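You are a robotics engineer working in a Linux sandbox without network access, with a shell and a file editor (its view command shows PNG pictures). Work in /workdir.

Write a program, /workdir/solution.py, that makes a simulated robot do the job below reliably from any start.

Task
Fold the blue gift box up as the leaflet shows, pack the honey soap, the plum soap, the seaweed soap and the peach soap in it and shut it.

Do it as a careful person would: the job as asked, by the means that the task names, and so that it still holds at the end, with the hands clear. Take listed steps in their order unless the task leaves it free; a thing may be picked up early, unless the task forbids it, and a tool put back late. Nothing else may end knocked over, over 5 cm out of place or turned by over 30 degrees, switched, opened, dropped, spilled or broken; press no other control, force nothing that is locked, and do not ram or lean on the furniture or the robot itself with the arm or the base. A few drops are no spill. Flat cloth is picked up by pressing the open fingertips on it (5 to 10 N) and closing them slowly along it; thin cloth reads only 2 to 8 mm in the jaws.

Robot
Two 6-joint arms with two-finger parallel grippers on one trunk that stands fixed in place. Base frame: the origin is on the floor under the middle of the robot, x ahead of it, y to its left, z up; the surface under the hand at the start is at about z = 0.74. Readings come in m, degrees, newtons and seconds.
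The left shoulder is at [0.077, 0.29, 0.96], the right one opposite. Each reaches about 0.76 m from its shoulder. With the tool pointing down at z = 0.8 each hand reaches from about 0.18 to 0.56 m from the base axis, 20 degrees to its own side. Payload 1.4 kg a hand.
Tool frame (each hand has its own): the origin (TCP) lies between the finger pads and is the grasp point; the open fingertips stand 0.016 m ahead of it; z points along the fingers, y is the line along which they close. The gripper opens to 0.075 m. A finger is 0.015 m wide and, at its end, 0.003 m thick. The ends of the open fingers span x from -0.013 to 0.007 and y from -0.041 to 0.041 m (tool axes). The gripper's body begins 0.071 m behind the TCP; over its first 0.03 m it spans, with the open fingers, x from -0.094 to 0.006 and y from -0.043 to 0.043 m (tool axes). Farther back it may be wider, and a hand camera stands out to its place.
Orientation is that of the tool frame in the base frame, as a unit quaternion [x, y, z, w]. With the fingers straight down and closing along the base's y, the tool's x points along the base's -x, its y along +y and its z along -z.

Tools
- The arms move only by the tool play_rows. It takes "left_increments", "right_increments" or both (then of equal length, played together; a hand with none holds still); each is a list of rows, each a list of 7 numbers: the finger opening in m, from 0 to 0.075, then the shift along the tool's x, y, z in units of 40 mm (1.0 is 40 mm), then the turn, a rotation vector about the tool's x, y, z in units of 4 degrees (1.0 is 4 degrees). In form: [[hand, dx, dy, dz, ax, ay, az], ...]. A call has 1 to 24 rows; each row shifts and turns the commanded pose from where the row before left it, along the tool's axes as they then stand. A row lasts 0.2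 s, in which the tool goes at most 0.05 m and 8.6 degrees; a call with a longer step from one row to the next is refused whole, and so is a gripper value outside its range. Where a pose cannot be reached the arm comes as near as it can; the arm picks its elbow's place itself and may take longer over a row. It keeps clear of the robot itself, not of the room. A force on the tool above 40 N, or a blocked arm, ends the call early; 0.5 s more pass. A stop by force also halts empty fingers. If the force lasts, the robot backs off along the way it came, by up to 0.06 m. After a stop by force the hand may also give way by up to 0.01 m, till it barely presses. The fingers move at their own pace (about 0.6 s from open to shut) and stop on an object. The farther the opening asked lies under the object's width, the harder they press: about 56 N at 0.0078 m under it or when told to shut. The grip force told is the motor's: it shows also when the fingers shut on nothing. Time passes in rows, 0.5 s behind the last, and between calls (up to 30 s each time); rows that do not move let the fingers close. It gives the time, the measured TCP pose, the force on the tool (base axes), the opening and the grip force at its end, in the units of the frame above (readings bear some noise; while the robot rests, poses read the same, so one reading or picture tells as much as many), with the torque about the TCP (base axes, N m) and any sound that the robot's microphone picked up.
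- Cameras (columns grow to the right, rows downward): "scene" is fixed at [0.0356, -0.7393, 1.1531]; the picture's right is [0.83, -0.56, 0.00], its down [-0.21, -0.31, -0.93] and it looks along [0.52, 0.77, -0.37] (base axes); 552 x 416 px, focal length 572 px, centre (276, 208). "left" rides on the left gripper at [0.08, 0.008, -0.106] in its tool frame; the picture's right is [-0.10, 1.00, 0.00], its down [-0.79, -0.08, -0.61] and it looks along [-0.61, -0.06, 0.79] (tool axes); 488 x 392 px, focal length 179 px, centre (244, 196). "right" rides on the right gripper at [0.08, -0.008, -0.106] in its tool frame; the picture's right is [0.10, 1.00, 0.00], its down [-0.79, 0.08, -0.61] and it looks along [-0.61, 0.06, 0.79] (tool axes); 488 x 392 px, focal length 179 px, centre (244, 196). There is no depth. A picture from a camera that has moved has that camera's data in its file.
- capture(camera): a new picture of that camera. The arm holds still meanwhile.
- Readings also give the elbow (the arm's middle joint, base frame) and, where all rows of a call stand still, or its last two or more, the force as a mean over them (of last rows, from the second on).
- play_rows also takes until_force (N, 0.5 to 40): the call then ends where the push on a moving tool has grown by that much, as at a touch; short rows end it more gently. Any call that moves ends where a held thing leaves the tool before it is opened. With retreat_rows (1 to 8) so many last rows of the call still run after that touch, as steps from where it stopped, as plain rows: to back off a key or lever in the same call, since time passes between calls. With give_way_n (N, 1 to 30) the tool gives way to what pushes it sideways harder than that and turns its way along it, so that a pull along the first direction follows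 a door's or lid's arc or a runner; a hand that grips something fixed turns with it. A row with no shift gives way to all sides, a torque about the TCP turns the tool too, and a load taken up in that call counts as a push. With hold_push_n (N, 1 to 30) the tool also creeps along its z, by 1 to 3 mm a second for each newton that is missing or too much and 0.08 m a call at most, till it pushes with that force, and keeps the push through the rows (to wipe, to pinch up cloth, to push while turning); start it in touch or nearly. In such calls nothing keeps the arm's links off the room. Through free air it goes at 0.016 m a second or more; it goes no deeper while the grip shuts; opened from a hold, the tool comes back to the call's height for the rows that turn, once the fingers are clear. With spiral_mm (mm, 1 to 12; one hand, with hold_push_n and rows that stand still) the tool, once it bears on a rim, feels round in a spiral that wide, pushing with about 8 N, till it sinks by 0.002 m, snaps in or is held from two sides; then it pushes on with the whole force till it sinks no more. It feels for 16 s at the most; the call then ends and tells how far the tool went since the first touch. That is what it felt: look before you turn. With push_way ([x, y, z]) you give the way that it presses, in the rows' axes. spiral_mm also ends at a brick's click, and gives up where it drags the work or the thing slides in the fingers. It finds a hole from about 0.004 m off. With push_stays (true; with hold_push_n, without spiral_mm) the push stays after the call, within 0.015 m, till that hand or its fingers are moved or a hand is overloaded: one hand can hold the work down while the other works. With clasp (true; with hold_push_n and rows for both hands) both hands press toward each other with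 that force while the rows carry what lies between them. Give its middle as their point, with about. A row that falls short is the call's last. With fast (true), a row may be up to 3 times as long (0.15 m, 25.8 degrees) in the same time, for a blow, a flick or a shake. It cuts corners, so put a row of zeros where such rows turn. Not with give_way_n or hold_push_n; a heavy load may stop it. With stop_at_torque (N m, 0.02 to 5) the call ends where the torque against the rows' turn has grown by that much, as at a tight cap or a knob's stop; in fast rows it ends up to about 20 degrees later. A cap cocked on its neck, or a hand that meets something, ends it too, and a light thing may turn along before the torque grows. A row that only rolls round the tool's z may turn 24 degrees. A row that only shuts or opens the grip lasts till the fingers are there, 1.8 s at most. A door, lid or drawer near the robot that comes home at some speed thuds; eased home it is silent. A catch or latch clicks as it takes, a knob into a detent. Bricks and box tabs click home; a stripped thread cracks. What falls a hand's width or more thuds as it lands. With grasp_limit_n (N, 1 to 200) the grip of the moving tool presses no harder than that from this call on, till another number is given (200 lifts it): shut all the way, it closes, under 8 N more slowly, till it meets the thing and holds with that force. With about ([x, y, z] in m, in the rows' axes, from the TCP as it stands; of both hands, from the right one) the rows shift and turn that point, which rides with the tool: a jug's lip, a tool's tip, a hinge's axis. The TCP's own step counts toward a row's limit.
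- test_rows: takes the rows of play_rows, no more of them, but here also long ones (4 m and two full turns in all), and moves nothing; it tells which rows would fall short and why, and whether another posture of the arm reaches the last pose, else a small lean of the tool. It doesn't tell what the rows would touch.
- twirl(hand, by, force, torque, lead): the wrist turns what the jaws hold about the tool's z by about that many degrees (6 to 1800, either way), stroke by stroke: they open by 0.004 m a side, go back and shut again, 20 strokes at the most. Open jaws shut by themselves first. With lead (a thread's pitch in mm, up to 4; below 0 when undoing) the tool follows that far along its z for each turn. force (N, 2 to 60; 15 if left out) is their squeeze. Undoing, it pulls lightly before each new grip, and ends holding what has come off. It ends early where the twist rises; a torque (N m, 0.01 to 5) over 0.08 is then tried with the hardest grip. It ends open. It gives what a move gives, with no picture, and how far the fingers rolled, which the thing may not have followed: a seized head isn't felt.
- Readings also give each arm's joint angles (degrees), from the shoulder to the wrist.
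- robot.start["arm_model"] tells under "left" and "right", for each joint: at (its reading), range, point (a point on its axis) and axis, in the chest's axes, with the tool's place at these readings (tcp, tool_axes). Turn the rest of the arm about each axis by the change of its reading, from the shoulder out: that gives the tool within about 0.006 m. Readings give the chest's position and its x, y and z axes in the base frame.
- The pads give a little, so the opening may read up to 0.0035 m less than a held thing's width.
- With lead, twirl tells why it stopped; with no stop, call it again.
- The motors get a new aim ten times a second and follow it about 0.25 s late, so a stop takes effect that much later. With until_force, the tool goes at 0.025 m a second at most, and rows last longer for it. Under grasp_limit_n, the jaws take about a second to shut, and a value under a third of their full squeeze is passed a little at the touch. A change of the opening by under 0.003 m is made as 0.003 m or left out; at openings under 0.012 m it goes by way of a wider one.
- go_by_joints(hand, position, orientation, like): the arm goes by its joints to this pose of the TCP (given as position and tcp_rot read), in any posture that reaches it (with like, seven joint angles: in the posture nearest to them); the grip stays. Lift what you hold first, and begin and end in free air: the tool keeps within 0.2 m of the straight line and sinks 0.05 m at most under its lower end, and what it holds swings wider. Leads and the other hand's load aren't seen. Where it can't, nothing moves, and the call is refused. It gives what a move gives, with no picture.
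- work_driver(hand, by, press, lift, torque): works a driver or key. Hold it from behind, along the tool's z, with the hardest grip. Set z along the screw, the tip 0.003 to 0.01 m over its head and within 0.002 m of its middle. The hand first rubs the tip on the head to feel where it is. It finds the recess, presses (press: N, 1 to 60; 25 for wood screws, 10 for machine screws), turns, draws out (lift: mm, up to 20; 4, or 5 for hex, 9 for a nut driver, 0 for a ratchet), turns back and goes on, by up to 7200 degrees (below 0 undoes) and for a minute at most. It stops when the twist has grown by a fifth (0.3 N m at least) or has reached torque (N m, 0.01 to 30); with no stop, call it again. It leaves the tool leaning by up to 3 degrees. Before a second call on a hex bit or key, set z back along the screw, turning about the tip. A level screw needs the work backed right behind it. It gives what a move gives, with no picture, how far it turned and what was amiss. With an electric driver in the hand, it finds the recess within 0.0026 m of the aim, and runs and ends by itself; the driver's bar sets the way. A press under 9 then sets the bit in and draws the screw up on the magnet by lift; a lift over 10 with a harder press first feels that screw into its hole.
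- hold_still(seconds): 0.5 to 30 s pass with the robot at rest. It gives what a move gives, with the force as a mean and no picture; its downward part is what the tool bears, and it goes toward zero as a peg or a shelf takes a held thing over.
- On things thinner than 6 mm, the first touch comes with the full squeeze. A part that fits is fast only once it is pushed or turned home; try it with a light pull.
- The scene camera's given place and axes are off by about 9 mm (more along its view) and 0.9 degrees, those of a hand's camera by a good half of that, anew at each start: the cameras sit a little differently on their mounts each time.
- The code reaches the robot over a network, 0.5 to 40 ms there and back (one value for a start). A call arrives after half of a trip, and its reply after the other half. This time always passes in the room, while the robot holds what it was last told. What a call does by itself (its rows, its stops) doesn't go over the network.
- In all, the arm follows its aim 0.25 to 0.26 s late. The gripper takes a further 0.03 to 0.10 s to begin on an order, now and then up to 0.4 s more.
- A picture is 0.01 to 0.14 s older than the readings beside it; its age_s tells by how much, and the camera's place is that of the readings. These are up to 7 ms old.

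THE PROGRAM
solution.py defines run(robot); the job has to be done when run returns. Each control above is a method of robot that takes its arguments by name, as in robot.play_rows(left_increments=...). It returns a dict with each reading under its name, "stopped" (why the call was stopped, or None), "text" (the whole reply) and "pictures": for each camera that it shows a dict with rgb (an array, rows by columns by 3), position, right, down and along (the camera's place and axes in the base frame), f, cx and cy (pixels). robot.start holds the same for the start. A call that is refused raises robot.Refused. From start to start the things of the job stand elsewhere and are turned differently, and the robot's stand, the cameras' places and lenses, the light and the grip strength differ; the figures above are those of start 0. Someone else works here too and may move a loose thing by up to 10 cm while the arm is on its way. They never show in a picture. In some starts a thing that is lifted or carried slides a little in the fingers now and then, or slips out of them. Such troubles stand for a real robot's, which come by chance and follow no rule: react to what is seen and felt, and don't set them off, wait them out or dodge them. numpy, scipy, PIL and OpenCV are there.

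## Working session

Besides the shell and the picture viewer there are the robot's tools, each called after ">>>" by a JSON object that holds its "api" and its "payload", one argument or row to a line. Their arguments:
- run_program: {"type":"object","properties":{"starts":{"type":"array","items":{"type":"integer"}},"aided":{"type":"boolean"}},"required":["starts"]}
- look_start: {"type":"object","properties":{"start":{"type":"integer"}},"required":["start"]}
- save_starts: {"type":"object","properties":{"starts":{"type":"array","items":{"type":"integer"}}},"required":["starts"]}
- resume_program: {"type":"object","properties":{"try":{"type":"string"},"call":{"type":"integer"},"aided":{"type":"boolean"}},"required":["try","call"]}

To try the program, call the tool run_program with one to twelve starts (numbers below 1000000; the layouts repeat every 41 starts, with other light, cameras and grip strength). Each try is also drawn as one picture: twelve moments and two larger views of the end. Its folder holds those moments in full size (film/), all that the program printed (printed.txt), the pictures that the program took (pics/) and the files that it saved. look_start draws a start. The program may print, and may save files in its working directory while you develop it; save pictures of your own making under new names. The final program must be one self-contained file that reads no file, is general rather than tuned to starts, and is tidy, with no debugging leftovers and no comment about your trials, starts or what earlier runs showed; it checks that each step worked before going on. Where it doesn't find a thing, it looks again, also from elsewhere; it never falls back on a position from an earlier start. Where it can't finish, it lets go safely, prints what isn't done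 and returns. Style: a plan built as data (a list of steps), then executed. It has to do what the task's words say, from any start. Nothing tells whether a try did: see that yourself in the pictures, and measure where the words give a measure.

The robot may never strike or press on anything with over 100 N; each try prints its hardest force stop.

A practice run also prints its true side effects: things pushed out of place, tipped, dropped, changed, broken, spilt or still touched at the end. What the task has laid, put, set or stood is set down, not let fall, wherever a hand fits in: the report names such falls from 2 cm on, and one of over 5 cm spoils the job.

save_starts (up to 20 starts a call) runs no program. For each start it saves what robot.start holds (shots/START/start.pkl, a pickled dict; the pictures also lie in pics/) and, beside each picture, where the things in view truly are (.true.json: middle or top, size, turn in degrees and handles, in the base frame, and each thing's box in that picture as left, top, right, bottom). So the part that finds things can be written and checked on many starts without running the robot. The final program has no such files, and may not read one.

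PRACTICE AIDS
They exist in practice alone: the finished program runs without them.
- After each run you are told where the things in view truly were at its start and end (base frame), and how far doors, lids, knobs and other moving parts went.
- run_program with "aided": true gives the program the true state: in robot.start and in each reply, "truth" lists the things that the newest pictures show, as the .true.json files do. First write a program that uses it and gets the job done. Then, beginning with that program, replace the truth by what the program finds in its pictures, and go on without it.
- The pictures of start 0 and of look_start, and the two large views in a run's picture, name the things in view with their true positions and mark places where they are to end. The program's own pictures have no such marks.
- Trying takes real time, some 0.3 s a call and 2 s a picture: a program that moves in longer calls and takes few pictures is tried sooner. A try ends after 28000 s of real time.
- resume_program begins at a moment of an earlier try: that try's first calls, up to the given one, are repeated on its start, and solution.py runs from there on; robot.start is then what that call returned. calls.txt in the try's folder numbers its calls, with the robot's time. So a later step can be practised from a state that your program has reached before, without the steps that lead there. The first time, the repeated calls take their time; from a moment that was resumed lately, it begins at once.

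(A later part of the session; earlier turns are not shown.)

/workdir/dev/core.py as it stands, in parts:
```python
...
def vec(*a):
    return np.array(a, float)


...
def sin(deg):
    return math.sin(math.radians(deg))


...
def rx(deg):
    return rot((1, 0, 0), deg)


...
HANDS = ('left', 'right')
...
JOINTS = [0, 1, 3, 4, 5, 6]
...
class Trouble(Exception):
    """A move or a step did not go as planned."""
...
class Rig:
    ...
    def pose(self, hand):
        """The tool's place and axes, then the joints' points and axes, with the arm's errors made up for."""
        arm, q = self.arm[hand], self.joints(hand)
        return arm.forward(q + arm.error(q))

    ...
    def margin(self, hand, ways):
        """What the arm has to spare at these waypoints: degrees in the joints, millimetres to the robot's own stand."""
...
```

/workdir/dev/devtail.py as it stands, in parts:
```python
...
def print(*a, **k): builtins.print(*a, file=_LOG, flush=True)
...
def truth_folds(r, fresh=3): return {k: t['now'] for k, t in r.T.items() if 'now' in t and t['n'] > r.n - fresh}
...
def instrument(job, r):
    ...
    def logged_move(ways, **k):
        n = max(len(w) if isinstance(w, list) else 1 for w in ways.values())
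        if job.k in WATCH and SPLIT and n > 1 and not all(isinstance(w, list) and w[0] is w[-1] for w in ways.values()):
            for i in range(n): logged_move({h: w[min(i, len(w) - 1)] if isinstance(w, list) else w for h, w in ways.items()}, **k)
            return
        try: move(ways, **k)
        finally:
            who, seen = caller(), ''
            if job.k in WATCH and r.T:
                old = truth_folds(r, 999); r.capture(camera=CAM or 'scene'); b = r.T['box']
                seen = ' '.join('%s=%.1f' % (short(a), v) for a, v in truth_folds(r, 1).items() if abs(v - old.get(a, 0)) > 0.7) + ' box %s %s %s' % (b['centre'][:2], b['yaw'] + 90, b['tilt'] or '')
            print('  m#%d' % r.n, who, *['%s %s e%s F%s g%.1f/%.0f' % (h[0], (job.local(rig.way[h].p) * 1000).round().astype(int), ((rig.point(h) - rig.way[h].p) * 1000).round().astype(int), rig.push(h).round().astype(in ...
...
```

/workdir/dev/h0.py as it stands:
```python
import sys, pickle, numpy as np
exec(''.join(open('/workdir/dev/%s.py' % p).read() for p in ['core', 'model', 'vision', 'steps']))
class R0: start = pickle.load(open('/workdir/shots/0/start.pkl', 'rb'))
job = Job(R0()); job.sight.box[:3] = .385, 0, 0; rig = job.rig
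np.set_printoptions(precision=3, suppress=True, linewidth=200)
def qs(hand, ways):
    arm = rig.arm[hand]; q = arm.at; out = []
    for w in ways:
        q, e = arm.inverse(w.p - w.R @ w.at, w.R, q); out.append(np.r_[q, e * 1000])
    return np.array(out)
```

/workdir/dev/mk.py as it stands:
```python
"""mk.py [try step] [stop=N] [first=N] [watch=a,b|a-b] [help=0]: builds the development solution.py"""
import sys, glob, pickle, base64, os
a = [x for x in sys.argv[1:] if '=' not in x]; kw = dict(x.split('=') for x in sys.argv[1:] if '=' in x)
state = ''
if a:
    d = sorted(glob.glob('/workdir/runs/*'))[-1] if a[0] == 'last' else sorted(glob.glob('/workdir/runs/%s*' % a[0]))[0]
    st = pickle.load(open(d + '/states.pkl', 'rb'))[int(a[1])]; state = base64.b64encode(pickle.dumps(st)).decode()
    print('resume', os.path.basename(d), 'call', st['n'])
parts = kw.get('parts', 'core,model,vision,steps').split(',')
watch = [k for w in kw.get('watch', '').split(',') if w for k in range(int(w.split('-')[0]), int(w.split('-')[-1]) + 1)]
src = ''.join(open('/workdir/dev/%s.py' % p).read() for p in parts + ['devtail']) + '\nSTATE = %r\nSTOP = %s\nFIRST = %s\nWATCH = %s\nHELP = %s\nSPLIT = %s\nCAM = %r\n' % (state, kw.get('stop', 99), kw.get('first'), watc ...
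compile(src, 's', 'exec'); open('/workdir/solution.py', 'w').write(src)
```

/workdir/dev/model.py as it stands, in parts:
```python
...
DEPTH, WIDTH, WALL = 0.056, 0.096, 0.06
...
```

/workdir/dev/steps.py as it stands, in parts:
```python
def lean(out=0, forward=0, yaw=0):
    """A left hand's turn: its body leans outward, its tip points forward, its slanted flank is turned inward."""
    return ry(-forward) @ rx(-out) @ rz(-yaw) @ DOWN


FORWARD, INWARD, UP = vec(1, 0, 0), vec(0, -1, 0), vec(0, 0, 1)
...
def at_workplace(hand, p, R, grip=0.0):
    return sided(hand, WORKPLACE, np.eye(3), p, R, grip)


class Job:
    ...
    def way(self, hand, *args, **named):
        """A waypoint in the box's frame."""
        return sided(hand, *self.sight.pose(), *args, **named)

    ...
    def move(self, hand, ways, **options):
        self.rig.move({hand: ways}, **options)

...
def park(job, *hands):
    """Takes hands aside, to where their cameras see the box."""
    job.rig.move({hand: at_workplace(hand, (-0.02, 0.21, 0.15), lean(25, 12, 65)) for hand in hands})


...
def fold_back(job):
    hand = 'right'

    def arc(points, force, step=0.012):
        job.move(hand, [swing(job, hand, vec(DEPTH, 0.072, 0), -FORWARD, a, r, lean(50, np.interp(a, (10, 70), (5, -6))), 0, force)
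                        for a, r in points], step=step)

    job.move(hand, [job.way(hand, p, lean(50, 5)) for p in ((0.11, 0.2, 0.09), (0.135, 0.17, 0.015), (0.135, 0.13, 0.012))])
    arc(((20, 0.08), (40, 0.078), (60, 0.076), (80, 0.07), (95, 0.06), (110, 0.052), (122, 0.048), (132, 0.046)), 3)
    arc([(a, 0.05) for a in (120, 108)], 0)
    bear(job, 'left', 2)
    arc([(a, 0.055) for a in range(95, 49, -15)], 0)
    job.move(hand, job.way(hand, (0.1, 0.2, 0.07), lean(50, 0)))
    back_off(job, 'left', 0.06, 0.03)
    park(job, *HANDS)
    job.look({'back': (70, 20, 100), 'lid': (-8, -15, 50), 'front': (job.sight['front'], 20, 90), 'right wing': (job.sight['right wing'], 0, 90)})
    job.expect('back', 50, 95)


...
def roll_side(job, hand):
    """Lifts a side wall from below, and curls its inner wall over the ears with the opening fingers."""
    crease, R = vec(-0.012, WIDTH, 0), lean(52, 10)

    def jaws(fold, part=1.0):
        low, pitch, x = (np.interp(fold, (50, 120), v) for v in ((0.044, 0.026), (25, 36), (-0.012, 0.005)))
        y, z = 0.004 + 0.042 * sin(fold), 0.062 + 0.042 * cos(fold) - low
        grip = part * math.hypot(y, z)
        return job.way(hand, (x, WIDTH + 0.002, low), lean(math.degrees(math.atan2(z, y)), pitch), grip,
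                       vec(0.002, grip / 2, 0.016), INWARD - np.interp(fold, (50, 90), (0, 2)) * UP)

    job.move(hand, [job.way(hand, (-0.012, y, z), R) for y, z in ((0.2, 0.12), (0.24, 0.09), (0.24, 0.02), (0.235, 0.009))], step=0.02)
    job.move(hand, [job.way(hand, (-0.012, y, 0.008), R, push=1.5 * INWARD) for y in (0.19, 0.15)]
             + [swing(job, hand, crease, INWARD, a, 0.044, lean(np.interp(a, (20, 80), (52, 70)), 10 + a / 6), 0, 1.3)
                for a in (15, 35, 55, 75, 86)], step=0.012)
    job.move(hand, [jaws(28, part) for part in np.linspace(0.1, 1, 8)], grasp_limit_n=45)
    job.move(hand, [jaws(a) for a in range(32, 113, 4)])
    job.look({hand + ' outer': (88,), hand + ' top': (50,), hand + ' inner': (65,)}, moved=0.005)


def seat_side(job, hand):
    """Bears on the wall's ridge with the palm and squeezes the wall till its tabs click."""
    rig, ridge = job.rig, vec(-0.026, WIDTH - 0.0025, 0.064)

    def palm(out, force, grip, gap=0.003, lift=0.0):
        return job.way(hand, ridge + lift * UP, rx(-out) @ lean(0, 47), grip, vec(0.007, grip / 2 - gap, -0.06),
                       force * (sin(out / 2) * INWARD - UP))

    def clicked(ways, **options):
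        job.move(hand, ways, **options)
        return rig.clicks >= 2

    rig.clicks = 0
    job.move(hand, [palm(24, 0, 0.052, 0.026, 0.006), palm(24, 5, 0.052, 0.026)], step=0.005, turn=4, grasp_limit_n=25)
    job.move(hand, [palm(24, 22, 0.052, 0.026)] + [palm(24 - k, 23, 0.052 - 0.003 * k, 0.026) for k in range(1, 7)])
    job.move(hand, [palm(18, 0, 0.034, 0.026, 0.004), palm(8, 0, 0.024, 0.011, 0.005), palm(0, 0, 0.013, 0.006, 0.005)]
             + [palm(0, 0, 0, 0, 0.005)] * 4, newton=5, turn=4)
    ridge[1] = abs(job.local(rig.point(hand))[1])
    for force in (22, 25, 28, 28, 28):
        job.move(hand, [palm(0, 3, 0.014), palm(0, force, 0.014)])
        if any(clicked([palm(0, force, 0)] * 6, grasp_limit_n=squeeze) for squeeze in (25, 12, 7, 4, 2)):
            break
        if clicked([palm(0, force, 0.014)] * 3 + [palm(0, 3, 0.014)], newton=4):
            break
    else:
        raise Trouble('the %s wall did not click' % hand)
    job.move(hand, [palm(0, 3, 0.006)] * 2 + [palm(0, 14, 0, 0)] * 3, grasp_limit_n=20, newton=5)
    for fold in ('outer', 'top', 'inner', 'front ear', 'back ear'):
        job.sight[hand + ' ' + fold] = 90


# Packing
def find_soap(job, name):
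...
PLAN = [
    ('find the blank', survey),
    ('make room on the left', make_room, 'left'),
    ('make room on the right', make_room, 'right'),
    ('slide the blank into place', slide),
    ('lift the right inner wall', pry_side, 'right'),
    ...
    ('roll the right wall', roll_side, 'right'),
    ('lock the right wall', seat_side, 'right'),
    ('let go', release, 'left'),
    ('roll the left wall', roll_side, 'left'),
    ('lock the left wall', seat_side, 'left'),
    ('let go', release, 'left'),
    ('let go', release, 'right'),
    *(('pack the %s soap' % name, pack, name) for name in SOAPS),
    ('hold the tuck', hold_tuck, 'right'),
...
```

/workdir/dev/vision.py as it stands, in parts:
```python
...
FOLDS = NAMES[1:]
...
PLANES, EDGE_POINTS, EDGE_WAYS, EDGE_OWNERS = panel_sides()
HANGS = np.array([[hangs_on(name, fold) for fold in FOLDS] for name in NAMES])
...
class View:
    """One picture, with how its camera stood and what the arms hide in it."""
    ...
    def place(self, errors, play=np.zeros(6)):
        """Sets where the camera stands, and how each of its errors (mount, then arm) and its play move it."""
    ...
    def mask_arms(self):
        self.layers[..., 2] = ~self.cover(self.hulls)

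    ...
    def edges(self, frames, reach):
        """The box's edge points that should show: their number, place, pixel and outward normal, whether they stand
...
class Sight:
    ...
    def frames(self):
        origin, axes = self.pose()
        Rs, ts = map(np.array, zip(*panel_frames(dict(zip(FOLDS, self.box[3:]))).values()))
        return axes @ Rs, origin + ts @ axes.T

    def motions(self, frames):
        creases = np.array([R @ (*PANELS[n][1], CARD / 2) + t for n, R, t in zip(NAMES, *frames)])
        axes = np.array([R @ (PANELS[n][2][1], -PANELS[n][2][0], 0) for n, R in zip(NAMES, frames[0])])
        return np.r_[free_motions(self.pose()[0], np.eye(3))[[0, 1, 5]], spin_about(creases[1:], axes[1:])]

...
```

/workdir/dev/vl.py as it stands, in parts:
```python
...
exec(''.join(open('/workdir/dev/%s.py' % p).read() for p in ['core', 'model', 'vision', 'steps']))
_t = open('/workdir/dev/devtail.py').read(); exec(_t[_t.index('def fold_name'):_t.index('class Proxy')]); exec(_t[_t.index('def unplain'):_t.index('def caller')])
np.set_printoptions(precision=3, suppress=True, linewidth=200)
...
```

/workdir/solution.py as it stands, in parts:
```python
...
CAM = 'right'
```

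>>> {"api": "resume_program", "payload": {
  "try": "081_start23",
  "call": 279,
  "aided": true
}}

```text
start 23: the program ran to its end; ended at 509 s after 78 calls; force stops 0; side effects: gift box left front ear is still touched; gift box left back ear is still touched; gift box right side is still touched; gift box right inner is still touched; gift box right roll is still touched; picture: runs/082_start23/film.png
truly, at the start (base frame, m): blue gift box middle [0.444, -0.01, 0.75], turned -90.0 degrees; honey soap middle [0.576, 0.369, 0.758], turned -109.0 degrees; blue gift box inside top [0.448, -0.01, 0.751], turned -90.0 degrees; plum soap middle [0.37, -0.324, 0.758], turned -51.0 degrees; seaweed soap middle [0.493, 0.327, 0.758], turned 129.0 degrees; peach soap middle [0.5, -0.272, 0.758], turned 41.0 degrees; blue gift box right front ear middle [0.36, -0.128, 0.75], turned to -0.0 degrees (shut 90.0, open 0.0); blue gift box front wall middle [0.358, -0.01, 0.75], turned to 0.0 degrees (shut 90.0, open 0.0); blue gift box right outer wall middle [0.444, -0.136, 0.75], turned to 0.0 degrees (shut 90.0, open 0.0); blue gift box right wall top middle [0.444, -0.168, 0.75], turned to -0.0 degrees (shut 90.0, open 0.0); blue gift box left front ear middle [0.36, 0.108, 0.75], turned to -0.0 degrees (shut 90.0, open 0.0); blue gift box right inner wall middle [0.444, -0.2, 0.75], turned to -0.0 degrees (shut 90.0, open 0.0); blue gift box left outer wall middle [0.444, 0.116, 0.75], turned to 0.0 degrees (shut 90.0, open 0.0); blue gift box right back ear middle [0.528, -0.128, 0.75], turned to 0.0 degrees (shut 90.0, open 0.0); blue gift box back wall middle [0.53, -0.01, 0.75], turned to -0.0 degrees (shut 90.0, open 0.0); gift box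 work board middle [0.528, -0.01, 0.744], turned -90.0 degrees
truly, at the end (base frame, m): blue gift box middle [0.387, 0.005, 0.75], turned -88.0 degrees; blue gift box inside top [0.391, 0.005, 0.751], turned -88.0 degrees; plum soap middle [0.448, -0.351, 0.758], turned -22.0 degrees; peach soap middle [0.547, -0.339, 0.758], turned 71.0 degrees; blue gift box left back ear middle [0.415, 0.098, 0.778], turned to 93.2 degrees (shut 90.0, open 0.0); blue gift box right back ear middle [0.42, -0.088, 0.778], turned to 89.9 degrees (shut 90.0, open 0.0); blue gift box right outer wall middle [0.39, -0.091, 0.78], turned to 90.4 degrees (shut 90.0, open 0.0); blue gift box right inner wall middle [0.39, -0.086, 0.78], turned to 87.6 degrees (shut 90.0, open 0.0); blue gift box right front ear middle [0.358, -0.09, 0.779], turned to 89.9 degrees (shut 90.0, open 0.0); blue gift box left outer wall middle [0.383, 0.131, 0.75], turned to 0.8 degrees (shut 90.0, open 0.0); blue gift box left front ear middle [0.352, 0.097, 0.779], turned to 91.4 degrees (shut 90.0, open 0.0); blue gift box left wall top middle [0.382, 0.163, 0.751], turned to 1.5 degrees (shut 90.0, open 0.0); blue gift box left lid wing middle [0.449, 0.117, 0.865], turned to 0.1 degrees (shut 90.0, open 0.0); blue gift box back wall middle [0.442, 0.006, 0.78], turned to 91.3 degrees (shut 90.0, open 0.0); blue gift box left inner wall middle [0.381, 0.193, 0.762], turned to 20.1 degrees (shut 90.0, open 0.0); blue gift box right lid wing middle [0.468, -0.099, 0.863], turned to -33.2 degrees (shut 90.0, open 0.0)
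truly, parts that move: blue gift box right front ear turns from 90 (shut) to 0 (open) degrees: -0 at the start, -78.1 to 172 on the way, 89.9 at the end; blue gift box front wall turns from 90 (shut) to 0 (open) degrees: 0 at the start, 0 to 165.4 on the way, 89.6 at the end; blue gift box right outer wall turns from 90 (shut) to 0 (open) degrees: 0 at the start, 0 to 90.4 on the way, 90.4 at the end; blue gift box right wall top turns from 90 (shut) to 0 (open) degrees: -0 at the start, -0 to 93.3 on the way, 92.9 at the end; blue gift box left front ear turns from 90 (shut) to 0 (open) degrees: -0 at the start, -78.1 to 172 on the way, 91.4 at the end; blue gift box right inner wall turns from 90 (shut) to 0 (open) degrees: -0 at the start, -0 to 116.5 on the way, 87.6 at the end; blue gift box left outer wall turns from 90 (shut) to 0 (open) degrees: 0 at the start, 0 to 1 on the way, 0.8 at the end; blue gift box right back ear turns from 90 (shut) to 0 (open) degrees: 0 at the start, 0 to 172 on the way, 89.9 at the end
```

```bash
cd /workdir && dev/L 082 23
```

```text
== 082_start23
STEP 23 lock the right wall #279
  m#281 seat_side:1223 r [-26 -94  64] e[-6 -1 -1] F[ 4  4 -9] g52.2/0  box [0.387, 0.006] 2.0 
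  m#283 seat_side:1224 r [-26 -94  64] e[-10   1  -7] F[  0   2 -20] g33.3/0  box [0.387, 0.006] 2.0 
  m#285 seat_side:1225 r [-26 -94  69] e[-2 -1 -2] F[0 0 1] g5.6/29  box [0.387, 0.006] 2.0 
  m#287 seat_side:1229 r [-26 -94  64] e[-8 -4 -6] F[  1   0 -21] g13.7/0  box [0.387, 0.006] 2.0 
  m#289 seat_side:1230 r [-26 -94  64] e[-8 -1 -7] F[  0  -1 -19] g5.9/28  box [0.387, 0.006] 2.0 
  m#291 seat_side:1230 r [-26 -94  64] e[-9 -2 -7] F[  0  -1 -19] g5.9/12  box [0.387, 0.006] 2.0 
  m#293 seat_side:1230 r [-26 -94  64] e[-8 -2 -7] F[  0  -1 -19] g6.3/6  box [0.387, 0.006] 2.0 
  m#295 seat_side:1230 r [-26 -94  64] e[-8 -2 -7] F[  0  -1 -19] g6.3/7  box [0.387, 0.006] 2.0 
  m#297 seat_side:1230 r [-26 -94  64] e[-8 -1 -7] F[  0  -1 -19] g6.3/5  box [0.387, 0.006] 2.0 
  m#299 seat_side:1232 r [-26 -94  64] e[-5 -3 -3] F[ 1  0 -3] g14.4/1  box [0.387, 0.006] 2.0 
  m#301 seat_side:1229 r [-26 -94  64] e[-10  -5  -8] F[  0   0 -24] g14.4/1  box [0.387, 0.006] 2.0 
  m#303 seat_side:1230 r [-26 -94  64] e[-9 -2 -8] F[  0  -1 -22] g5.9/28  box [0.387, 0.006] 2.0 
  m#305 seat_side:1230 r [-26 -94  64] e[-10  -2  -8] F[  0  -1 -22] g6.3/13  box [0.387, 0.006] 2.0 
  m#307 seat_side:1230 r [-26 -94  64] e[-10  -2  -8] F[  0  -1 -22] g6.3/6  box [0.387, 0.006] 2.0 
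  m#309 seat_side:1230 r [-26 -94  64] e[-10  -2  -8] F[  0  -1 -22] g6.3/6  box [0.387, 0.006] 2.0 
  m#311 seat_side:1230 r [-26 -94  64] e[-10  -2  -8] F[  0  -1 -22] g6.3/5  box [0.387, 0.006] 2.0 
  m#313 seat_side:1232 r [-26 -94  64] e[-4 -2 -3] F[ 1  0 -3] g14.4/0  box [0.387, 0.006] 2.0 
  m#315 seat_side:1229 r [-26 -94  64] e[-10  -5 -10] F[  0   0 -25] g14.4/1  box [0.387, 0.006] 2.0 
  m#317 seat_side:1230 r [-26 -94  64] e[-10  -2 -10] F[ -1  -1 -24] g5.9/28  box [0.387, 0.006] 2.0 
  m#319 seat_side:1230 r [-26 -94  64] e[-10  -2  -9] F[ -1  -1 -24] g6.3/12  box [0.387, 0.005] 2.0 
  m#321 seat_side:1230 r [-26 -94  64] e[-10  -2 -10] F[ -1  -1 -24] g6.3/6  box [0.387, 0.005] 2.0 
  m#323 seat_side:1230 r [-26 -94  64] e[-10  -2 -10] F[ -1  -1 -24] g6.3/7  box [0.387, 0.005] 2.0 
  m#325 seat_side:1230 r [-26 -94  64] e[-9 -2 -9] F[ -1  -1 -24] g6.3/6  box [0.387, 0.005] 2.0 
  m#327 seat_side:1232 r [-26 -94  64] e[-4 -3 -3] F[ 0  0 -2] g14.4/0  box [0.387, 0.005] 2.0 
  m#329 seat_side:1229 r [-26 -94  64] e[-9 -6 -9] F[  0   0 -25] g14.4/1  box [0.387, 0.005] 2.0 
  m#331 seat_side:1230 r [-26 -94  64] e[-10  -2 -10] F[ -1  -1 -24] g5.9/27  box [0.387, 0.005] 2.0 
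  m#333 seat_side:1230 r [-26 -94  64] e[ -9  -3 -10] F[ -1  -1 -24] g6.3/12  box [0.387, 0.005] 2.0 
  m#335 seat_side:1230 r [-26 -94  64] e[-10  -2 -10] F[ -1  -1 -24] g6.3/6  box [0.387, 0.005] 2.0 
  m#337 seat_side:1230 r [-26 -94  64] e[-10  -2 -10] F[ -1  -1 -24] g6.3/6  box [0.387, 0.005] 2.0 
  m#339 seat_side:1230 r [-26 -94  64] e[ -9  -3 -10] F[ -1  -1 -24] g6.3/5  box [0.387, 0.005] 2.0 
  m#341 seat_side:1232 r [-26 -94  64] e[-4 -3 -3] F[ 0  0 -3] g14.4/0  box [0.387, 0.005] 2.0 
  m#343 seat_side:1229 r [-26 -94  64] e[-10  -5  -9] F[  0   0 -25] g14.4/1  box [0.387, 0.005] 2.0 
  m#345 seat_side:1230 r [-26 -94  64] e[-9 -3 -9] F[ -1  -1 -24] g5.9/28  box [0.387, 0.005] 2.0 
  m#347 seat_side:1230 r [-26 -94  64] e[ -9  -3 -10] F[ -1  -1 -24] g5.9/12  box [0.387, 0.005] 2.0 
  m#349 seat_side:1230 r [-26 -94  64] e[-9 -3 -9] F[ -1  -1 -24] g6.3/7  box [0.387, 0.005] 2.0 
  m#351 seat_side:1230 r [-26 -94  64] e[-9 -3 -9] F[ -1  -1 -24] g6.3/6  box [0.387, 0.005] 2.0 
  m#353 seat_side:1230 r [-26 -94  64] e[-10  -2  -9] F[ -1  -1 -24] g6.3/6  box [0.387, 0.005] 2.0 
   NOTE 354 heard: click, click
  m#355 seat_side:1232 r [-26 -94  64] e[-5 -3 -5] F[ 0  0 -2] g14.4/0  box [0.387, 0.005] 2.0 
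  m#357 seat_side:1236 r [-26 -94  64] e[-6 -3 -7] F[ -1   0 -11] g5.9/23  box [0.387, 0.005] 2.0 
DONE 24 t509
```

```bash
cd /workdir; python dev/mk.py 081 23 watch=23 cam=left stop=24
```

```text
resume 081_start23 call 279
```

```bash
cd /workdir && python - <<'E'
p='dev/steps.py'; s=open(p).read()
a=s.index("    for force in (22, 25, 28, 28, 28):"); b=s.index("    job.move(hand, [palm(0, 3, 0.006)] * 2")
s=s[:a]+'''    for force in (24, 27, 29):
        job.move(hand, [palm(0, 3, 0.012), palm(0, force, 0.012)])
        if clicked([palm(out, force, 0.012) for out in (-2, -4, -6, -8, -10, -12)], turn=0.5) or clicked([palm(out, force, 0.012) for out in (-10, -8, -6, -4, -2, 0)], turn=0.5):
            break
    else:
        raise Trouble('the %s wall did not click' % hand)
'''+s[b:]
open(p,'w').write(s)
p='dev/devtail.py'; s=open(p).read()
s=s.replace("old = truth_folds(r, 999); r.capture(camera=CAM or 'scene'); b = r.T['box']","old = truth_folds(r, 999); cams = (CAM or 'scene').split(','); [r.capture(camera=c) for c in cams]; b = r.T['box']").replace("for a, v in truth_folds(r, 1).items() if abs(v - old","for a, v in truth_folds(r, len(cams)).items() if abs(v - old")
open(p,'w').write(s)
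E
python dev/mk.py 081 23 watch=23 cam=left stop=24 split=1
```

```text
resume 081_start23 call 279
```

>>> {"api": "resume_program", "payload": {
  "try": "081_start23",
  "call": 279,
  "aided": true
}}

```text
start 23: the program ran to its end; ended at 475 s after 71 calls; force stops 0; side effects: gift box left front ear is still touched; gift box left back ear is still touched; gift box right side is still touched; gift box right inner is still touched; gift box right roll is still touched; picture: runs/083_start23/film.png
truly, at the start (base frame, m): blue gift box middle [0.444, -0.01, 0.75], turned -90.0 degrees; honey soap middle [0.576, 0.369, 0.758], turned -109.0 degrees; blue gift box inside top [0.448, -0.01, 0.751], turned -90.0 degrees; plum soap middle [0.37, -0.324, 0.758], turned -51.0 degrees; seaweed soap middle [0.493, 0.327, 0.758], turned 129.0 degrees; peach soap middle [0.5, -0.272, 0.758], turned 41.0 degrees; blue gift box right front ear middle [0.36, -0.128, 0.75], turned to -0.0 degrees (shut 90.0, open 0.0); blue gift box front wall middle [0.358, -0.01, 0.75], turned to 0.0 degrees (shut 90.0, open 0.0); blue gift box right outer wall middle [0.444, -0.136, 0.75], turned to 0.0 degrees (shut 90.0, open 0.0); blue gift box right wall top middle [0.444, -0.168, 0.75], turned to -0.0 degrees (shut 90.0, open 0.0); blue gift box left front ear middle [0.36, 0.108, 0.75], turned to -0.0 degrees (shut 90.0, open 0.0); blue gift box right inner wall middle [0.444, -0.2, 0.75], turned to -0.0 degrees (shut 90.0, open 0.0); blue gift box left outer wall middle [0.444, 0.116, 0.75], turned to 0.0 degrees (shut 90.0, open 0.0); blue gift box right back ear middle [0.528, -0.128, 0.75], turned to 0.0 degrees (shut 90.0, open 0.0);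 blue gift box back wall middle [0.53, -0.01, 0.75], turned to -0.0 degrees (shut 90.0, open 0.0); gift box work board middle [0.528, -0.01, 0.744], turned -90.0 degrees
truly, at the end (base frame, m): blue gift box middle [0.388, 0.007, 0.75], turned -88.0 degrees; plum soap middle [0.448, -0.35, 0.758], turned -22.0 degrees; peach soap middle [0.547, -0.339, 0.758], turned 71.0 degrees; blue gift box left back ear middle [0.416, 0.1, 0.778], turned to 93.5 degrees (shut 90.0, open 0.0); blue gift box right outer wall middle [0.392, -0.089, 0.78], turned to 90.0 degrees (shut 90.0, open 0.0); blue gift box right front ear middle [0.36, -0.088, 0.779], turned to 89.6 degrees (shut 90.0, open 0.0); blue gift box left outer wall middle [0.384, 0.133, 0.751], turned to 0.7 degrees (shut 90.0, open 0.0); blue gift box left front ear middle [0.354, 0.099, 0.779], turned to 91.5 degrees (shut 90.0, open 0.0); blue gift box left wall top middle [0.383, 0.165, 0.751], turned to 1.5 degrees (shut 90.0, open 0.0); blue gift box left lid wing middle [0.45, 0.119, 0.866], turned to 0.1 degrees (shut 90.0, open 0.0); blue gift box left inner wall middle [0.382, 0.195, 0.763], turned to 20.1 degrees (shut 90.0, open 0.0); blue gift box right lid wing middle [0.47, -0.097, 0.863], turned to -33.2 degrees (shut 90.0, open 0.0); blue gift box front wall middle [0.332, 0.005, 0.78], turned to 89.6 degrees (shut 90.0, open 0.0); blue gift box lid middle [0.454, 0.009, 0.864], turned to -12.5 degrees (shut 90.0, open 0.0); gift box work board middle [0.528, -0.01, 0.744], turned -90.0 degrees; blue gift box tuck flap middle [0.47, 0.01, 0.944], turned to -1.3 degrees (shut 90.0, open 0.0)
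truly, parts that move: blue gift box right front ear turns from 90 (shut) to 0 (open) degrees: -0 at the start, -0 to 92.2 on the way, 89.6 at the end; blue gift box front wall turns from 90 (shut) to 0 (open) degrees: 0 at the start, 0 to 89.6 on the way, 89.6 at the end; blue gift box right outer wall turns from 90 (shut) to 0 (open) degrees: 0 at the start, 0 to 90.5 on the way, 90 at the end; blue gift box right wall top turns from 90 (shut) to 0 (open) degrees: -0 at the start, -0 to 97 on the way, 95.4 at the end; blue gift box left front ear turns from 90 (shut) to 0 (open) degrees: -0 at the start, -0 to 92.6 on the way, 91.5 at the end; blue gift box right inner wall turns from 90 (shut) to 0 (open) degrees: -0 at the start, -0 to 115.9 on the way, 85.1 at the end; blue gift box left outer wall turns from 90 (shut) to 0 (open) degrees: 0 at the start, 0 to 1 on the way, 0.7 at the end; blue gift box right back ear turns from 90 (shut) to 0 (open) degrees: 0 at the start, 0 to 0 on the way, 0 at the end
```

```bash
cd /workdir && dev/L 083 23 | sed 's/seat_side//; s/box.*//'
```

```text
== 083_start23
STEP 23 lock the right wall #279
  m#281 :1223 r [-26 -94  70] e[-4 -1 -2] F[ 1  1 -1] g52.2/1  
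  m#283 :1223 r [-26 -94  64] e[-6 -1  0] F[ 4  4 -9] g52.2/0  
  m#285 :1224 r [-26 -94  64] e[-9 -2 -4] F[  3   6 -24] g51.4/0  
  m#287 :1224 r [-26 -94  64] e[-9 -2 -6] F[  2   5 -24] g48.5/0  
  m#289 :1224 r [-26 -94  64] e[-9 -1 -5] F[  2   5 -24] g44.8/0  
  m#291 :1224 r [-26 -94  64] e[-9 -1 -6] F[  1   4 -23] g41.4/0  
  m#293 :1224 r [-26 -94  64] e[-9 -1 -7] F[  0   3 -21] g39.2/0  
  m#295 :1224 r [-26 -94  64] e[-9 -1 -7] F[  0   2 -21] g35.9/0  
  m#297 :1224 r [-26 -94  64] e[-9  0 -7] F[ -1   2 -20] g32.9/0  
  m#299 :1225 r [-26 -94  68] e[-3  1 -5] F[-2 -3  5] g32.9/0  
  m#301 :1225 r [-26 -94  69] e[-2 -1 -4] F[-1 -1  3] g23.3/0  
  m#303 :1225 r [-26 -94  69] e[-2  0 -1] F[0 0 0] g12.6/0  
  m#305 :1225 r [-26 -94  69] e[-3 -1 -2] F[0 0 0] g5.9/22  
  m#307 :1225 r [-26 -94  69] e[-3 -1 -2] F[0 0 0] g5.9/23  
  m#309 :1225 r [-26 -94  69] e[-3 -1 -2] F[0 0 0] g5.9/23  
  m#311 :1225 r [-26 -94  69] e[-3 -1 -2] F[0 0 0] g5.9/22  
  m#313 :1229 r [-26 -94  64] e[-4 -2 -3] F[ 1  0 -3] g11.8/1  
  m#315 :1229 r [-26 -94  64] e[-8 -3 -7] F[  0   0 -22] g11.8/1  
  m#317 :1230 r [-26 -94  64] e[-8 -3 -7] F[  0  -1 -22] g12.6/4  
  m#319 :1230 r [-26 -94  64] e[-8 -3 -7] F[  0  -1 -22] g12.9/7  
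  m#321 :1230 r [-26 -94  64] e[-8 -1 -7] F[  0  -2 -22] g13.3/9  
  m#323 :1230 r [-26 -94  64] e[-7 -2 -7] F[  0  -2 -21] g14.1/13  
  m#325 :1230 r [-26 -94  64] e[-7  0 -7] F[  1  -3 -21] g14.4/14  
  m#327 :1230 r [-26 -94  64] e[-7 -1 -8] F[  0  -3 -21] g13.3/11  
   NOTE 328 heard: click, click
  m#329 :1230 r [-26 -94  64] e[-8 -2 -9] F[  0  -3 -20] g13.3/9  
  m#331 :1230 r [-26 -94  64] e[-8 -2 -9] F[ -1  -2 -20] g12.6/6  
   NOTE 332 stopped in row 3 (right hand): the held thing left the tool; the commanded pose is now the measured one
  m#334 :1230 r [-26 -94  64] e[ -7  -3 -10] F[ -2  -2 -19] g11.5/0  
  m#336 :1230 r [-26 -94  64] e[ -7  -4 -10] F[ -2  -2 -19] g11.5/0  
  m#338 :1230 r [-26 -94  64] e[-7 -3 -9] F[ -2  -1 -18] g11.5/0  
  m#340 :1230 r [-26 -94  64] e[ -7  -4 -10] F[ -2  -1 -19] g11.5/0  
  m#342 :1234 r [-26 -94  64] e[-2 -1 -5] F[-2 -1  1] g5.6/43  
  m#344 :1234 r [-26 -94  64] e[-2 -1 -5] F[-2 -1  1] g5.6/43  
  m#346 :1234 r [-26 -94  64] e[-3 -1 -6] F[-2 -1 -9] g5.9/24  
  m#348 :1234 r [-26 -94  64] e[-4 -1 -7] F[-2 -1 -9] g5.9/24  
  m#350 :1234 r [-26 -94  64] e[-4 -1 -7] F[-2 -1 -9] g5.9/24  
DONE 24 t475
```

```bash
cd /workdir
cat >> dev/h0.py <<'E'
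_S = R0.start; MOUNT = {h: View(rig, h, _S['pictures'][h]).mount for h in HANDS}
def pose_arms(ways):
    for h, w in ways.items():
        q = qs(h, [w])[0][:6]; a = np.zeros(7); a[JOINTS] = q; rig.last = {**rig.last, h + '_joint angles': a, h + '_grip_width': w.grip}
def fake(cam):
    pic = dict(_S['pictures'][cam])
    if cam in HANDS:
        p, R = rig.pose(cam)[:2]; m, M = MOUNT[cam]; A = R @ M; pic.update(position=p + R @ m, right=A[:, 0], down=A[:, 1], along=A[:, 2])
    v = View(rig, cam, pic); v.place(np.zeros(13)); v.mask_arms(); return v
def info(v):
    """per fold: sum over visible edge points of (pixels per degree)^2"""
    S = job.sight; fr = S.frames(); ids, points, pixels, normal, clear, _, _ = v.edges(fr, 2)
    depth = (points - v.p) @ v.R[:, 2]; slope = np.c_[v.f * normal, -(normal * (pixels - v.centre)).sum(1)] @ v.R.T / depth[:, None]
    row = np.c_[slope, np.cross(points, slope)] @ S.motions(fr).T; row[:, 3:] *= HANGS[EDGE_OWNERS[ids]]; row[:, :2] *= .001
    row = row / np.where(clear, 1, 2.5)[:, None]; return row.T @ row
def doubts(I, prior=30): return np.sqrt(np.diag(np.linalg.inv(I + np.eye(len(I)) / prior ** 2)))
def state(**k):
    job.sight.box[3:] = 0
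    for f in FOLDS:
        s = {'back': 'B', 'front': 'F', 'lid': 'L', 'tuck': 'T'}.get(f) or ''.join(w[0] for w in f.split())
        if s in k: job.sight[f] = k[s]
SH = ['x', 'y', 'a'] + [{'back': 'B', 'front': 'F', 'lid': 'L', 'tuck': 'T'}.get(f) or ''.join(w[0] for w in f.split()) for f in FOLDS]
E
cat > /tmp/a.py <<'E'
exec(open('/workdir/dev/h0.py').read())
import itertools
W=dict(lo=90,lt=90,li=90,ro=90,rt=90,ri=90); Ea=dict(lfe=90,rfe=90,lbe=90,rbe=90)
ST=[(dict(B=24,rw=25,li=20,ri=20,F=42),'B L rw F'),(dict(B=60,L=-7,F=90,lfe=-38,rfe=90,rw=25,li=20,ri=20),'B L F rfe'),(dict(B=35,L=-7,F=90,rfe=90,rbe=90,rw=25,li=20,ri=20),'B rbe'),
    (dict(B=91,L=-12,F=90,rw=-25,li=20,ri=20,**Ea),'L rw'),(dict(B=90,L=-8,F=90,rw=89,lw=89,T=45,**Ea,**W),'L T rw')]
def score(p,t,verbose=False):
    ways={h:at_workplace(h,p,lean(*t)) for h in HANDS}
    m=rig.margin('right',[ways['right']])
    if m<15: return 99,m
    pose_arms(ways); vs=[fake('right'),fake('scene')]; out=[]
    for st,names in ST:
        state(**st); I=[info(v) for v in vs]; d=doubts(sum(I)); d0=doubts(I[0])
        out+=[d[SH.index(n)] for n in names.split()]
        if verbose: print({n:(round(d[SH.index(n)],1),round(d0[SH.index(n)],1)) for n in names.split()})
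    return np.mean(np.square(out))**.5,m
print(score((-0.02,0.21,0.15),(25,12,65),True))
rng=np.random.default_rng(0); res=[]
for k in range(500):
    p=(round(rng.uniform(-.08,.14),2),round(rng.uniform(.19,.33),2),round(rng.uniform(.12,.22),2)); t=(int(rng.integers(0,60)),int(rng.integers(0,60)),int(rng.integers(-20,90)))
    res.append((*score(p,t),p,t))
res.sort(key=lambda r:r[0])
for r in res[:12]: print(np.round(r[:2],2),r[2:])
score(*res[0][2:],True)
E
time python /tmp/a.py
```

```text
{'B': (np.float64(0.6), np.float64(1.1)), 'L': (np.float64(0.9), np.float64(1.7)), 'rw': (np.float64(0.6), np.float64(1.0)), 'F': (np.float64(0.3), np.float64(0.6))}
{'B': (np.float64(0.7), np.float64(1.1)), 'L': (np.float64(1.1), np.float64(1.5)), 'F': (np.float64(0.5), np.float64(0.8)), 'rfe': (np.float64(1.9), np.float64(3.0))}
{'B': (np.float64(0.6), np.float64(1.0)), 'rbe': (np.float64(2.3), np.float64(4.1))}
{'L': (np.float64(1.8), np.float64(2.1)), 'rw': (np.float64(4.1), np.float64(4.5))}
{'L': (np.float64(2.0), np.float64(30.0)), 'T': (np.float64(30.0), np.float64(30.0)), 'rw': (np.float64(3.0), np.float64(30.0))}
(np.float64(7.940932573415772), np.float64(44.408458196503936))
[ 0.69 21.72] ((0.06, 0.23, 0.12), (4, 0, -1))
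[ 0.71 47.4 ] ((0.11, 0.2, 0.16), (7, 25, 27))
[ 0.73 23.26] ((0.06, 0.19, 0.16), (1, 8, 14))
[ 0.74 27.25] ((0.14, 0.2, 0.19), (57, 54, 61))
[ 0.75 19.04] ((0.09, 0.21, 0.19), (4, 11, 24))
[ 0.75 28.29] ((0.13, 0.21, 0.22), (58, 22, 77))
[ 0.76 21.92] ((0.1, 0.19, 0.16), (24, 6, -12))
[ 0.77 25.2 ] ((0.1, 0.24, 0.2), (10, 16, 10))
[ 0.77 56.95] ((0.1, 0.2, 0.21), (14, 46, 55))
[ 0.78 34.98] ((0.04, 0.21, 0.16), (25, 10, -20))
[ 0.79 40.33] ((-0.05, 0.21, 0.17), (0, 34, -20))
[ 0.8  35.41] ((0.08, 0.26, 0.17), (14, 17, 4))
{'B': (np.float64(0.5), np.float64(0.7)), 'L': (np.float64(0.7), np.float64(1.1)), 'rw': (np.float64(0.7), np.float64(0.8)), 'F': (np.float64(0.3), np.float64(17.0))}
{'B': (np.float64(0.4), np.float64(0.6)), 'L': (np.float64(0.7), np.float64(1.0)), 'F': (np.float64(0.2), np.float64(0.2)), 'rfe': (np.float64(1.2), np.float64(1.4))}
{'B': (np.float64(0.4), np.float64(0.6)), 'rbe': (np.float64(1.0), np.float64(1.2))}
{'L': (np.float64(0.5), np.float64(0.7)), 'rw': (np.float64(0.8), np.float64(1.0))}
{'L': (np.float64(0.6), np.float64(0.8)), 'T': (np.float64(0.5), np.float64(2.9)), 'rw': (np.float64(0.9), np.float64(1.0))}
real	0m23.302s
user	0m22.041s
sys	0m1.338s
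```

```bash
cd /workdir && sed -i '/^print(score((-0.02/,$d' /tmp/a.py && cat >> /tmp/a.py <<'E'
for p,t in (((0.02,0.3,0.17),(8,24,10)),((0.05,0.23,0.16),(15,15,10)),((0.07,0.22,0.16),(10,20,20)),((0.06,0.24,0.16),(10,18,15)),((0.04,0.24,0.16),(10,20,10)),((0.08,0.22,0.16),(15,22,25))):
    r=[]
    for dx,dy in ((0,0),(.015,.015),(-.015,.015),(.015,-.015),(-.015,-.015)):
        job.sight.box[:2]=.385+dx,dy; r.append(score(p,t)[0])
    job.sight.box[:2]=.385,0; print(p,t,np.round(r,2),round(score(p,t)[1]))
E
python /tmp/a.py
```

```text
(0.02, 0.3, 0.17) (8, 24, 10) [0.93 1.   0.94 0.96 0.87] 47
(0.05, 0.23, 0.16) (15, 15, 10) [0.82 0.88 0.82 0.87 0.77] 38
(0.07, 0.22, 0.16) (10, 20, 20) [0.79 0.85 0.8  0.82 0.74] 44
(0.06, 0.24, 0.16) (10, 18, 15) [0.81 0.86 0.81 0.83 0.76] 41
(0.04, 0.24, 0.16) (10, 20, 10) [0.83 0.89 0.81 0.89 0.77] 45
(0.08, 0.22, 0.16) (15, 22, 25) [0.83 0.89 0.82 0.83 0.76] 47
```

```bash
cd /workdir && python - <<'E'
p='dev/steps.py'; s=open(p).read()
a=s.index("def seat_side(job, hand):"); b=s.index("# Packing")
s=s[:a]+'''def on_ridge(job, hand, out, force, grip, gap=0.003, lift=0.0):
    """The palm on a side wall's ridge, that far from the outer finger."""
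    return job.way(hand, (-0.026, WIDTH - 0.0025, 0.064 + lift), rx(-out) @ lean(0, 47), grip, vec(0.007, grip / 2 - gap, -0.06),
                   force * (sin(max(out, 0) / 2) * INWARD - UP))


def meet_ridge(job, hand):
    job.move(hand, [on_ridge(job, hand, 24, force, 0.052, 0.026, lift) for force, lift in ((0, 0.006), (5, 0))], step=0.005, turn=4)


def seat_side(job, hand):
    """Bears on the wall's ridge, closes the wall, and eases its foot over the slots till the tabs click."""
    def palm(*args):
        return on_ridge(job, hand, *args)

    job.rig.clicks = 0
    job.move(hand, [palm(24 - k, 22, 0.052 - 0.003 * k, 0.026) for k in range(7)], grasp_limit_n=25)
    job.move(hand, [palm(18, 0, 0.034, 0.026, 0.004), palm(8, 0, 0.024, 0.011, 0.005), palm(0, 0, 0.013, 0.006, 0.005)]
             + [palm(0, 0, 0, 0, 0.005)] * 4, newton=5, turn=4)
    for force in (23, 26, 20, 28, 23, 28):
        job.move(hand, [palm(0, 3, 0.012), palm(0, force, 0.012)])
        for out in (-6, -10, -14, -9, -4, 2):
            job.move(hand, palm(out, force, 0.012), turn=0.5)
            if job.rig.clicks >= 2:
                job.move(hand, [palm(out, 3, 0.012), palm(0, 3, 0.012)], newton=5, turn=4)
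                for fold in ('outer', 'top', 'inner', 'front ear', 'back ear'):
                    job.sight[hand + ' ' + fold] = 90
                return
        job.move(hand, [palm(0, 0, 0.012, 0.003, 0.003)] + [palm(0, 0, 0, 0, 0.003)] * 3, newton=5)
    raise Trouble('the %s wall did not click' % hand)


def hold_side(job, hand):
    job.move(hand, [on_ridge(job, hand, 0, force, 0, 0) for force in (3, 3, 3, 12)], grasp_limit_n=20, newton=5)


'''+s[b:]
s=s.replace("""    ('lock the right wall', seat_side, 'right'),
""","""    ('bear on the right wall', meet_ridge, 'right'),
    ('lock the right wall', seat_side, 'right'),
    ('hold the right wall', hold_side, 'right'),
""").replace("""    ('lock the left wall', seat_side, 'left'),
    ('let go', release, 'left'),
    ('let go', release, 'right'),
""","""    ('bear on the left wall', meet_ridge, 'left'),
    ('let go', release, 'right'),
    ('lock the left wall', seat_side, 'left'),
    ('let go', release, 'left'),
""")
s=s.replace("at_workplace(hand, (-0.02, 0.21, 0.15), lean(25, 12, 65)) for hand","at_workplace(hand, (0.05, 0.24, 0.16), lean(10, 20, 12)) for hand")
s=s.replace("{hand + ' outer': (88,), hand + ' top': (50,), hand + ' inner': (65,)}","{hand + ' outer': (88,), hand + ' top': (17,), hand + ' inner': (108,)}")
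s=s.replace("(122, 0.048), (132, 0.046)), 3)","(122, 0.048), (135, 0.046)), 3)")
open(p,'w').write(s)
E
python dev/dry.py 0 99 q=1 2>&1 | cut -c1-200; python - <<'E'
exec(open('/workdir/dev/h0.py').read())
print(' | '.join('%d %s %s'%(k,p[1].__name__,p[2][:2] if len(p)>2 and isinstance(p[2],str) else '') for k,p in enumerate(PLAN)))
E
```

```text
    press 910 {'l palm/left wing': 5}
    bear 919 {'l palm/left wing': 5}
    back_off 915 {'l palm/left wing': 5}
    fold_ear 1141 {'r palm/right wing': 1}
    fold_ear 1142 {'r palm/right wing': 1}
    fold_ear 1143 {'r palm/right wing': 0}
    roll_side 1201 {'r low palm': 25}
    roll_side 1202 {'r low palm': 24, 'r palm/right inner': 6, 'r low cam': 20}
    roll_side 1205 {'r low cam': 22}
    meet_ridge 1217 {'r low cam': 16, 'r palm/right top': 6}
    seat_side 1226 {'r low cam': 14, 'r palm/right top': 6}
    seat_side 1227 {'r low cam': 15}
    seat_side 1230 {'r low cam': 21}
    seat_side 1232 {'r low cam': 21}
    seat_side 1234 {'r low cam': 21}
    hold_side 1243 {'r low cam': 21}
    roll_side 1201 {'l low palm': 25}
    roll_side 1202 {'l low palm': 24, 'l palm/left inner': 6, 'l low cam': 20}
    roll_side 1205 {'l low cam': 22}
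    meet_ridge 1217 {'l low cam': 16, 'l palm/left top': 6}
    release 1110 {'r low cam': 21}
    back_off 915 {'r low cam': 21}
    seat_side 1226 {'l low cam': 14, 'l palm/left top': 6}
    seat_side 1227 {'l low cam': 15}
    seat_side 1230 {'l low cam': 21}
    seat_side 1232 {'l low cam': 21}
    seat_side 1234 {'l low cam': 21}
    release 1110 {'l low cam': 21}
    back_off 915 {'l low cam': 21}
    follow 931 {'l wrist/tuck': 3}
    set_down 901 {'l wrist/tuck': 0, 'l wrist/lid': 5}
    set_down 903 {'l wrist/lid': 5, 'l wrist/tuck': 0}
    follow 931 {'r wrist/tuck': 3}
    set_down 901 {'r wrist/tuck': 0, 'r wrist/lid': 5}
    set_down 903 {'r wrist/lid': 5, 'r wrist/tuck': 0}
    follow 931 {'l wrist/tuck': 6}
    set_down 901 {'l wrist/tuck': 3}
    set_down 903 {'l wrist/tuck': 3}
    follow 931 {'r wrist/tuck': 6}
    set_down 901 {'r wrist/tuck': 3}
    set_down 903 {'r wrist/tuck': 3}
    fold_tuck 1323 {'l J4': 0}
    fold_tuck 1324 {'l J4': 7}
    follow 931 {'r palm/tuck': 2}
    follow 931 {'r palm/tuck': 7}
0 survey  | 1 make_room le | 2 make_room ri | 3 slide  | 4 pry_side ri | 5 pry_side le | 6 pry_wing  | 7 raise_back  | 8 pinch_front  | 9 fold_back  | 10 slide  | 11 fold_front  | 12 hold_front le | 13 fold_ear ri | 14 fold_ear ri | 15 hold_front ri | 16 release le | 17 fold_ear le | 18 fold_ear le | 19 hold_ear le | 20 release ri | 21 flatten_wing ri | 22 roll_side ri | 23 meet_ridge ri | 24 seat_side ri | 25 hold_side ri | 26 release le | 27 roll_side le | 28 meet_ridge le | 29 release ri | 30 seat_side le | 31 release le | 32 pack ho | 33 pack pl | 34 pack se | 35 pack pe | 36 hold_tuck ri | 37 fold_wing le | 38 free_tuck ri | 39 hold_tuck le | 40 fold_wing ri | 41 fold_tuck le | 42 free_tuck le | 43 shut_lid ri
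```

```bash
cd /workdir && python dev/mk.py 081 21
```

```text
resume 081_start23 call 265
```

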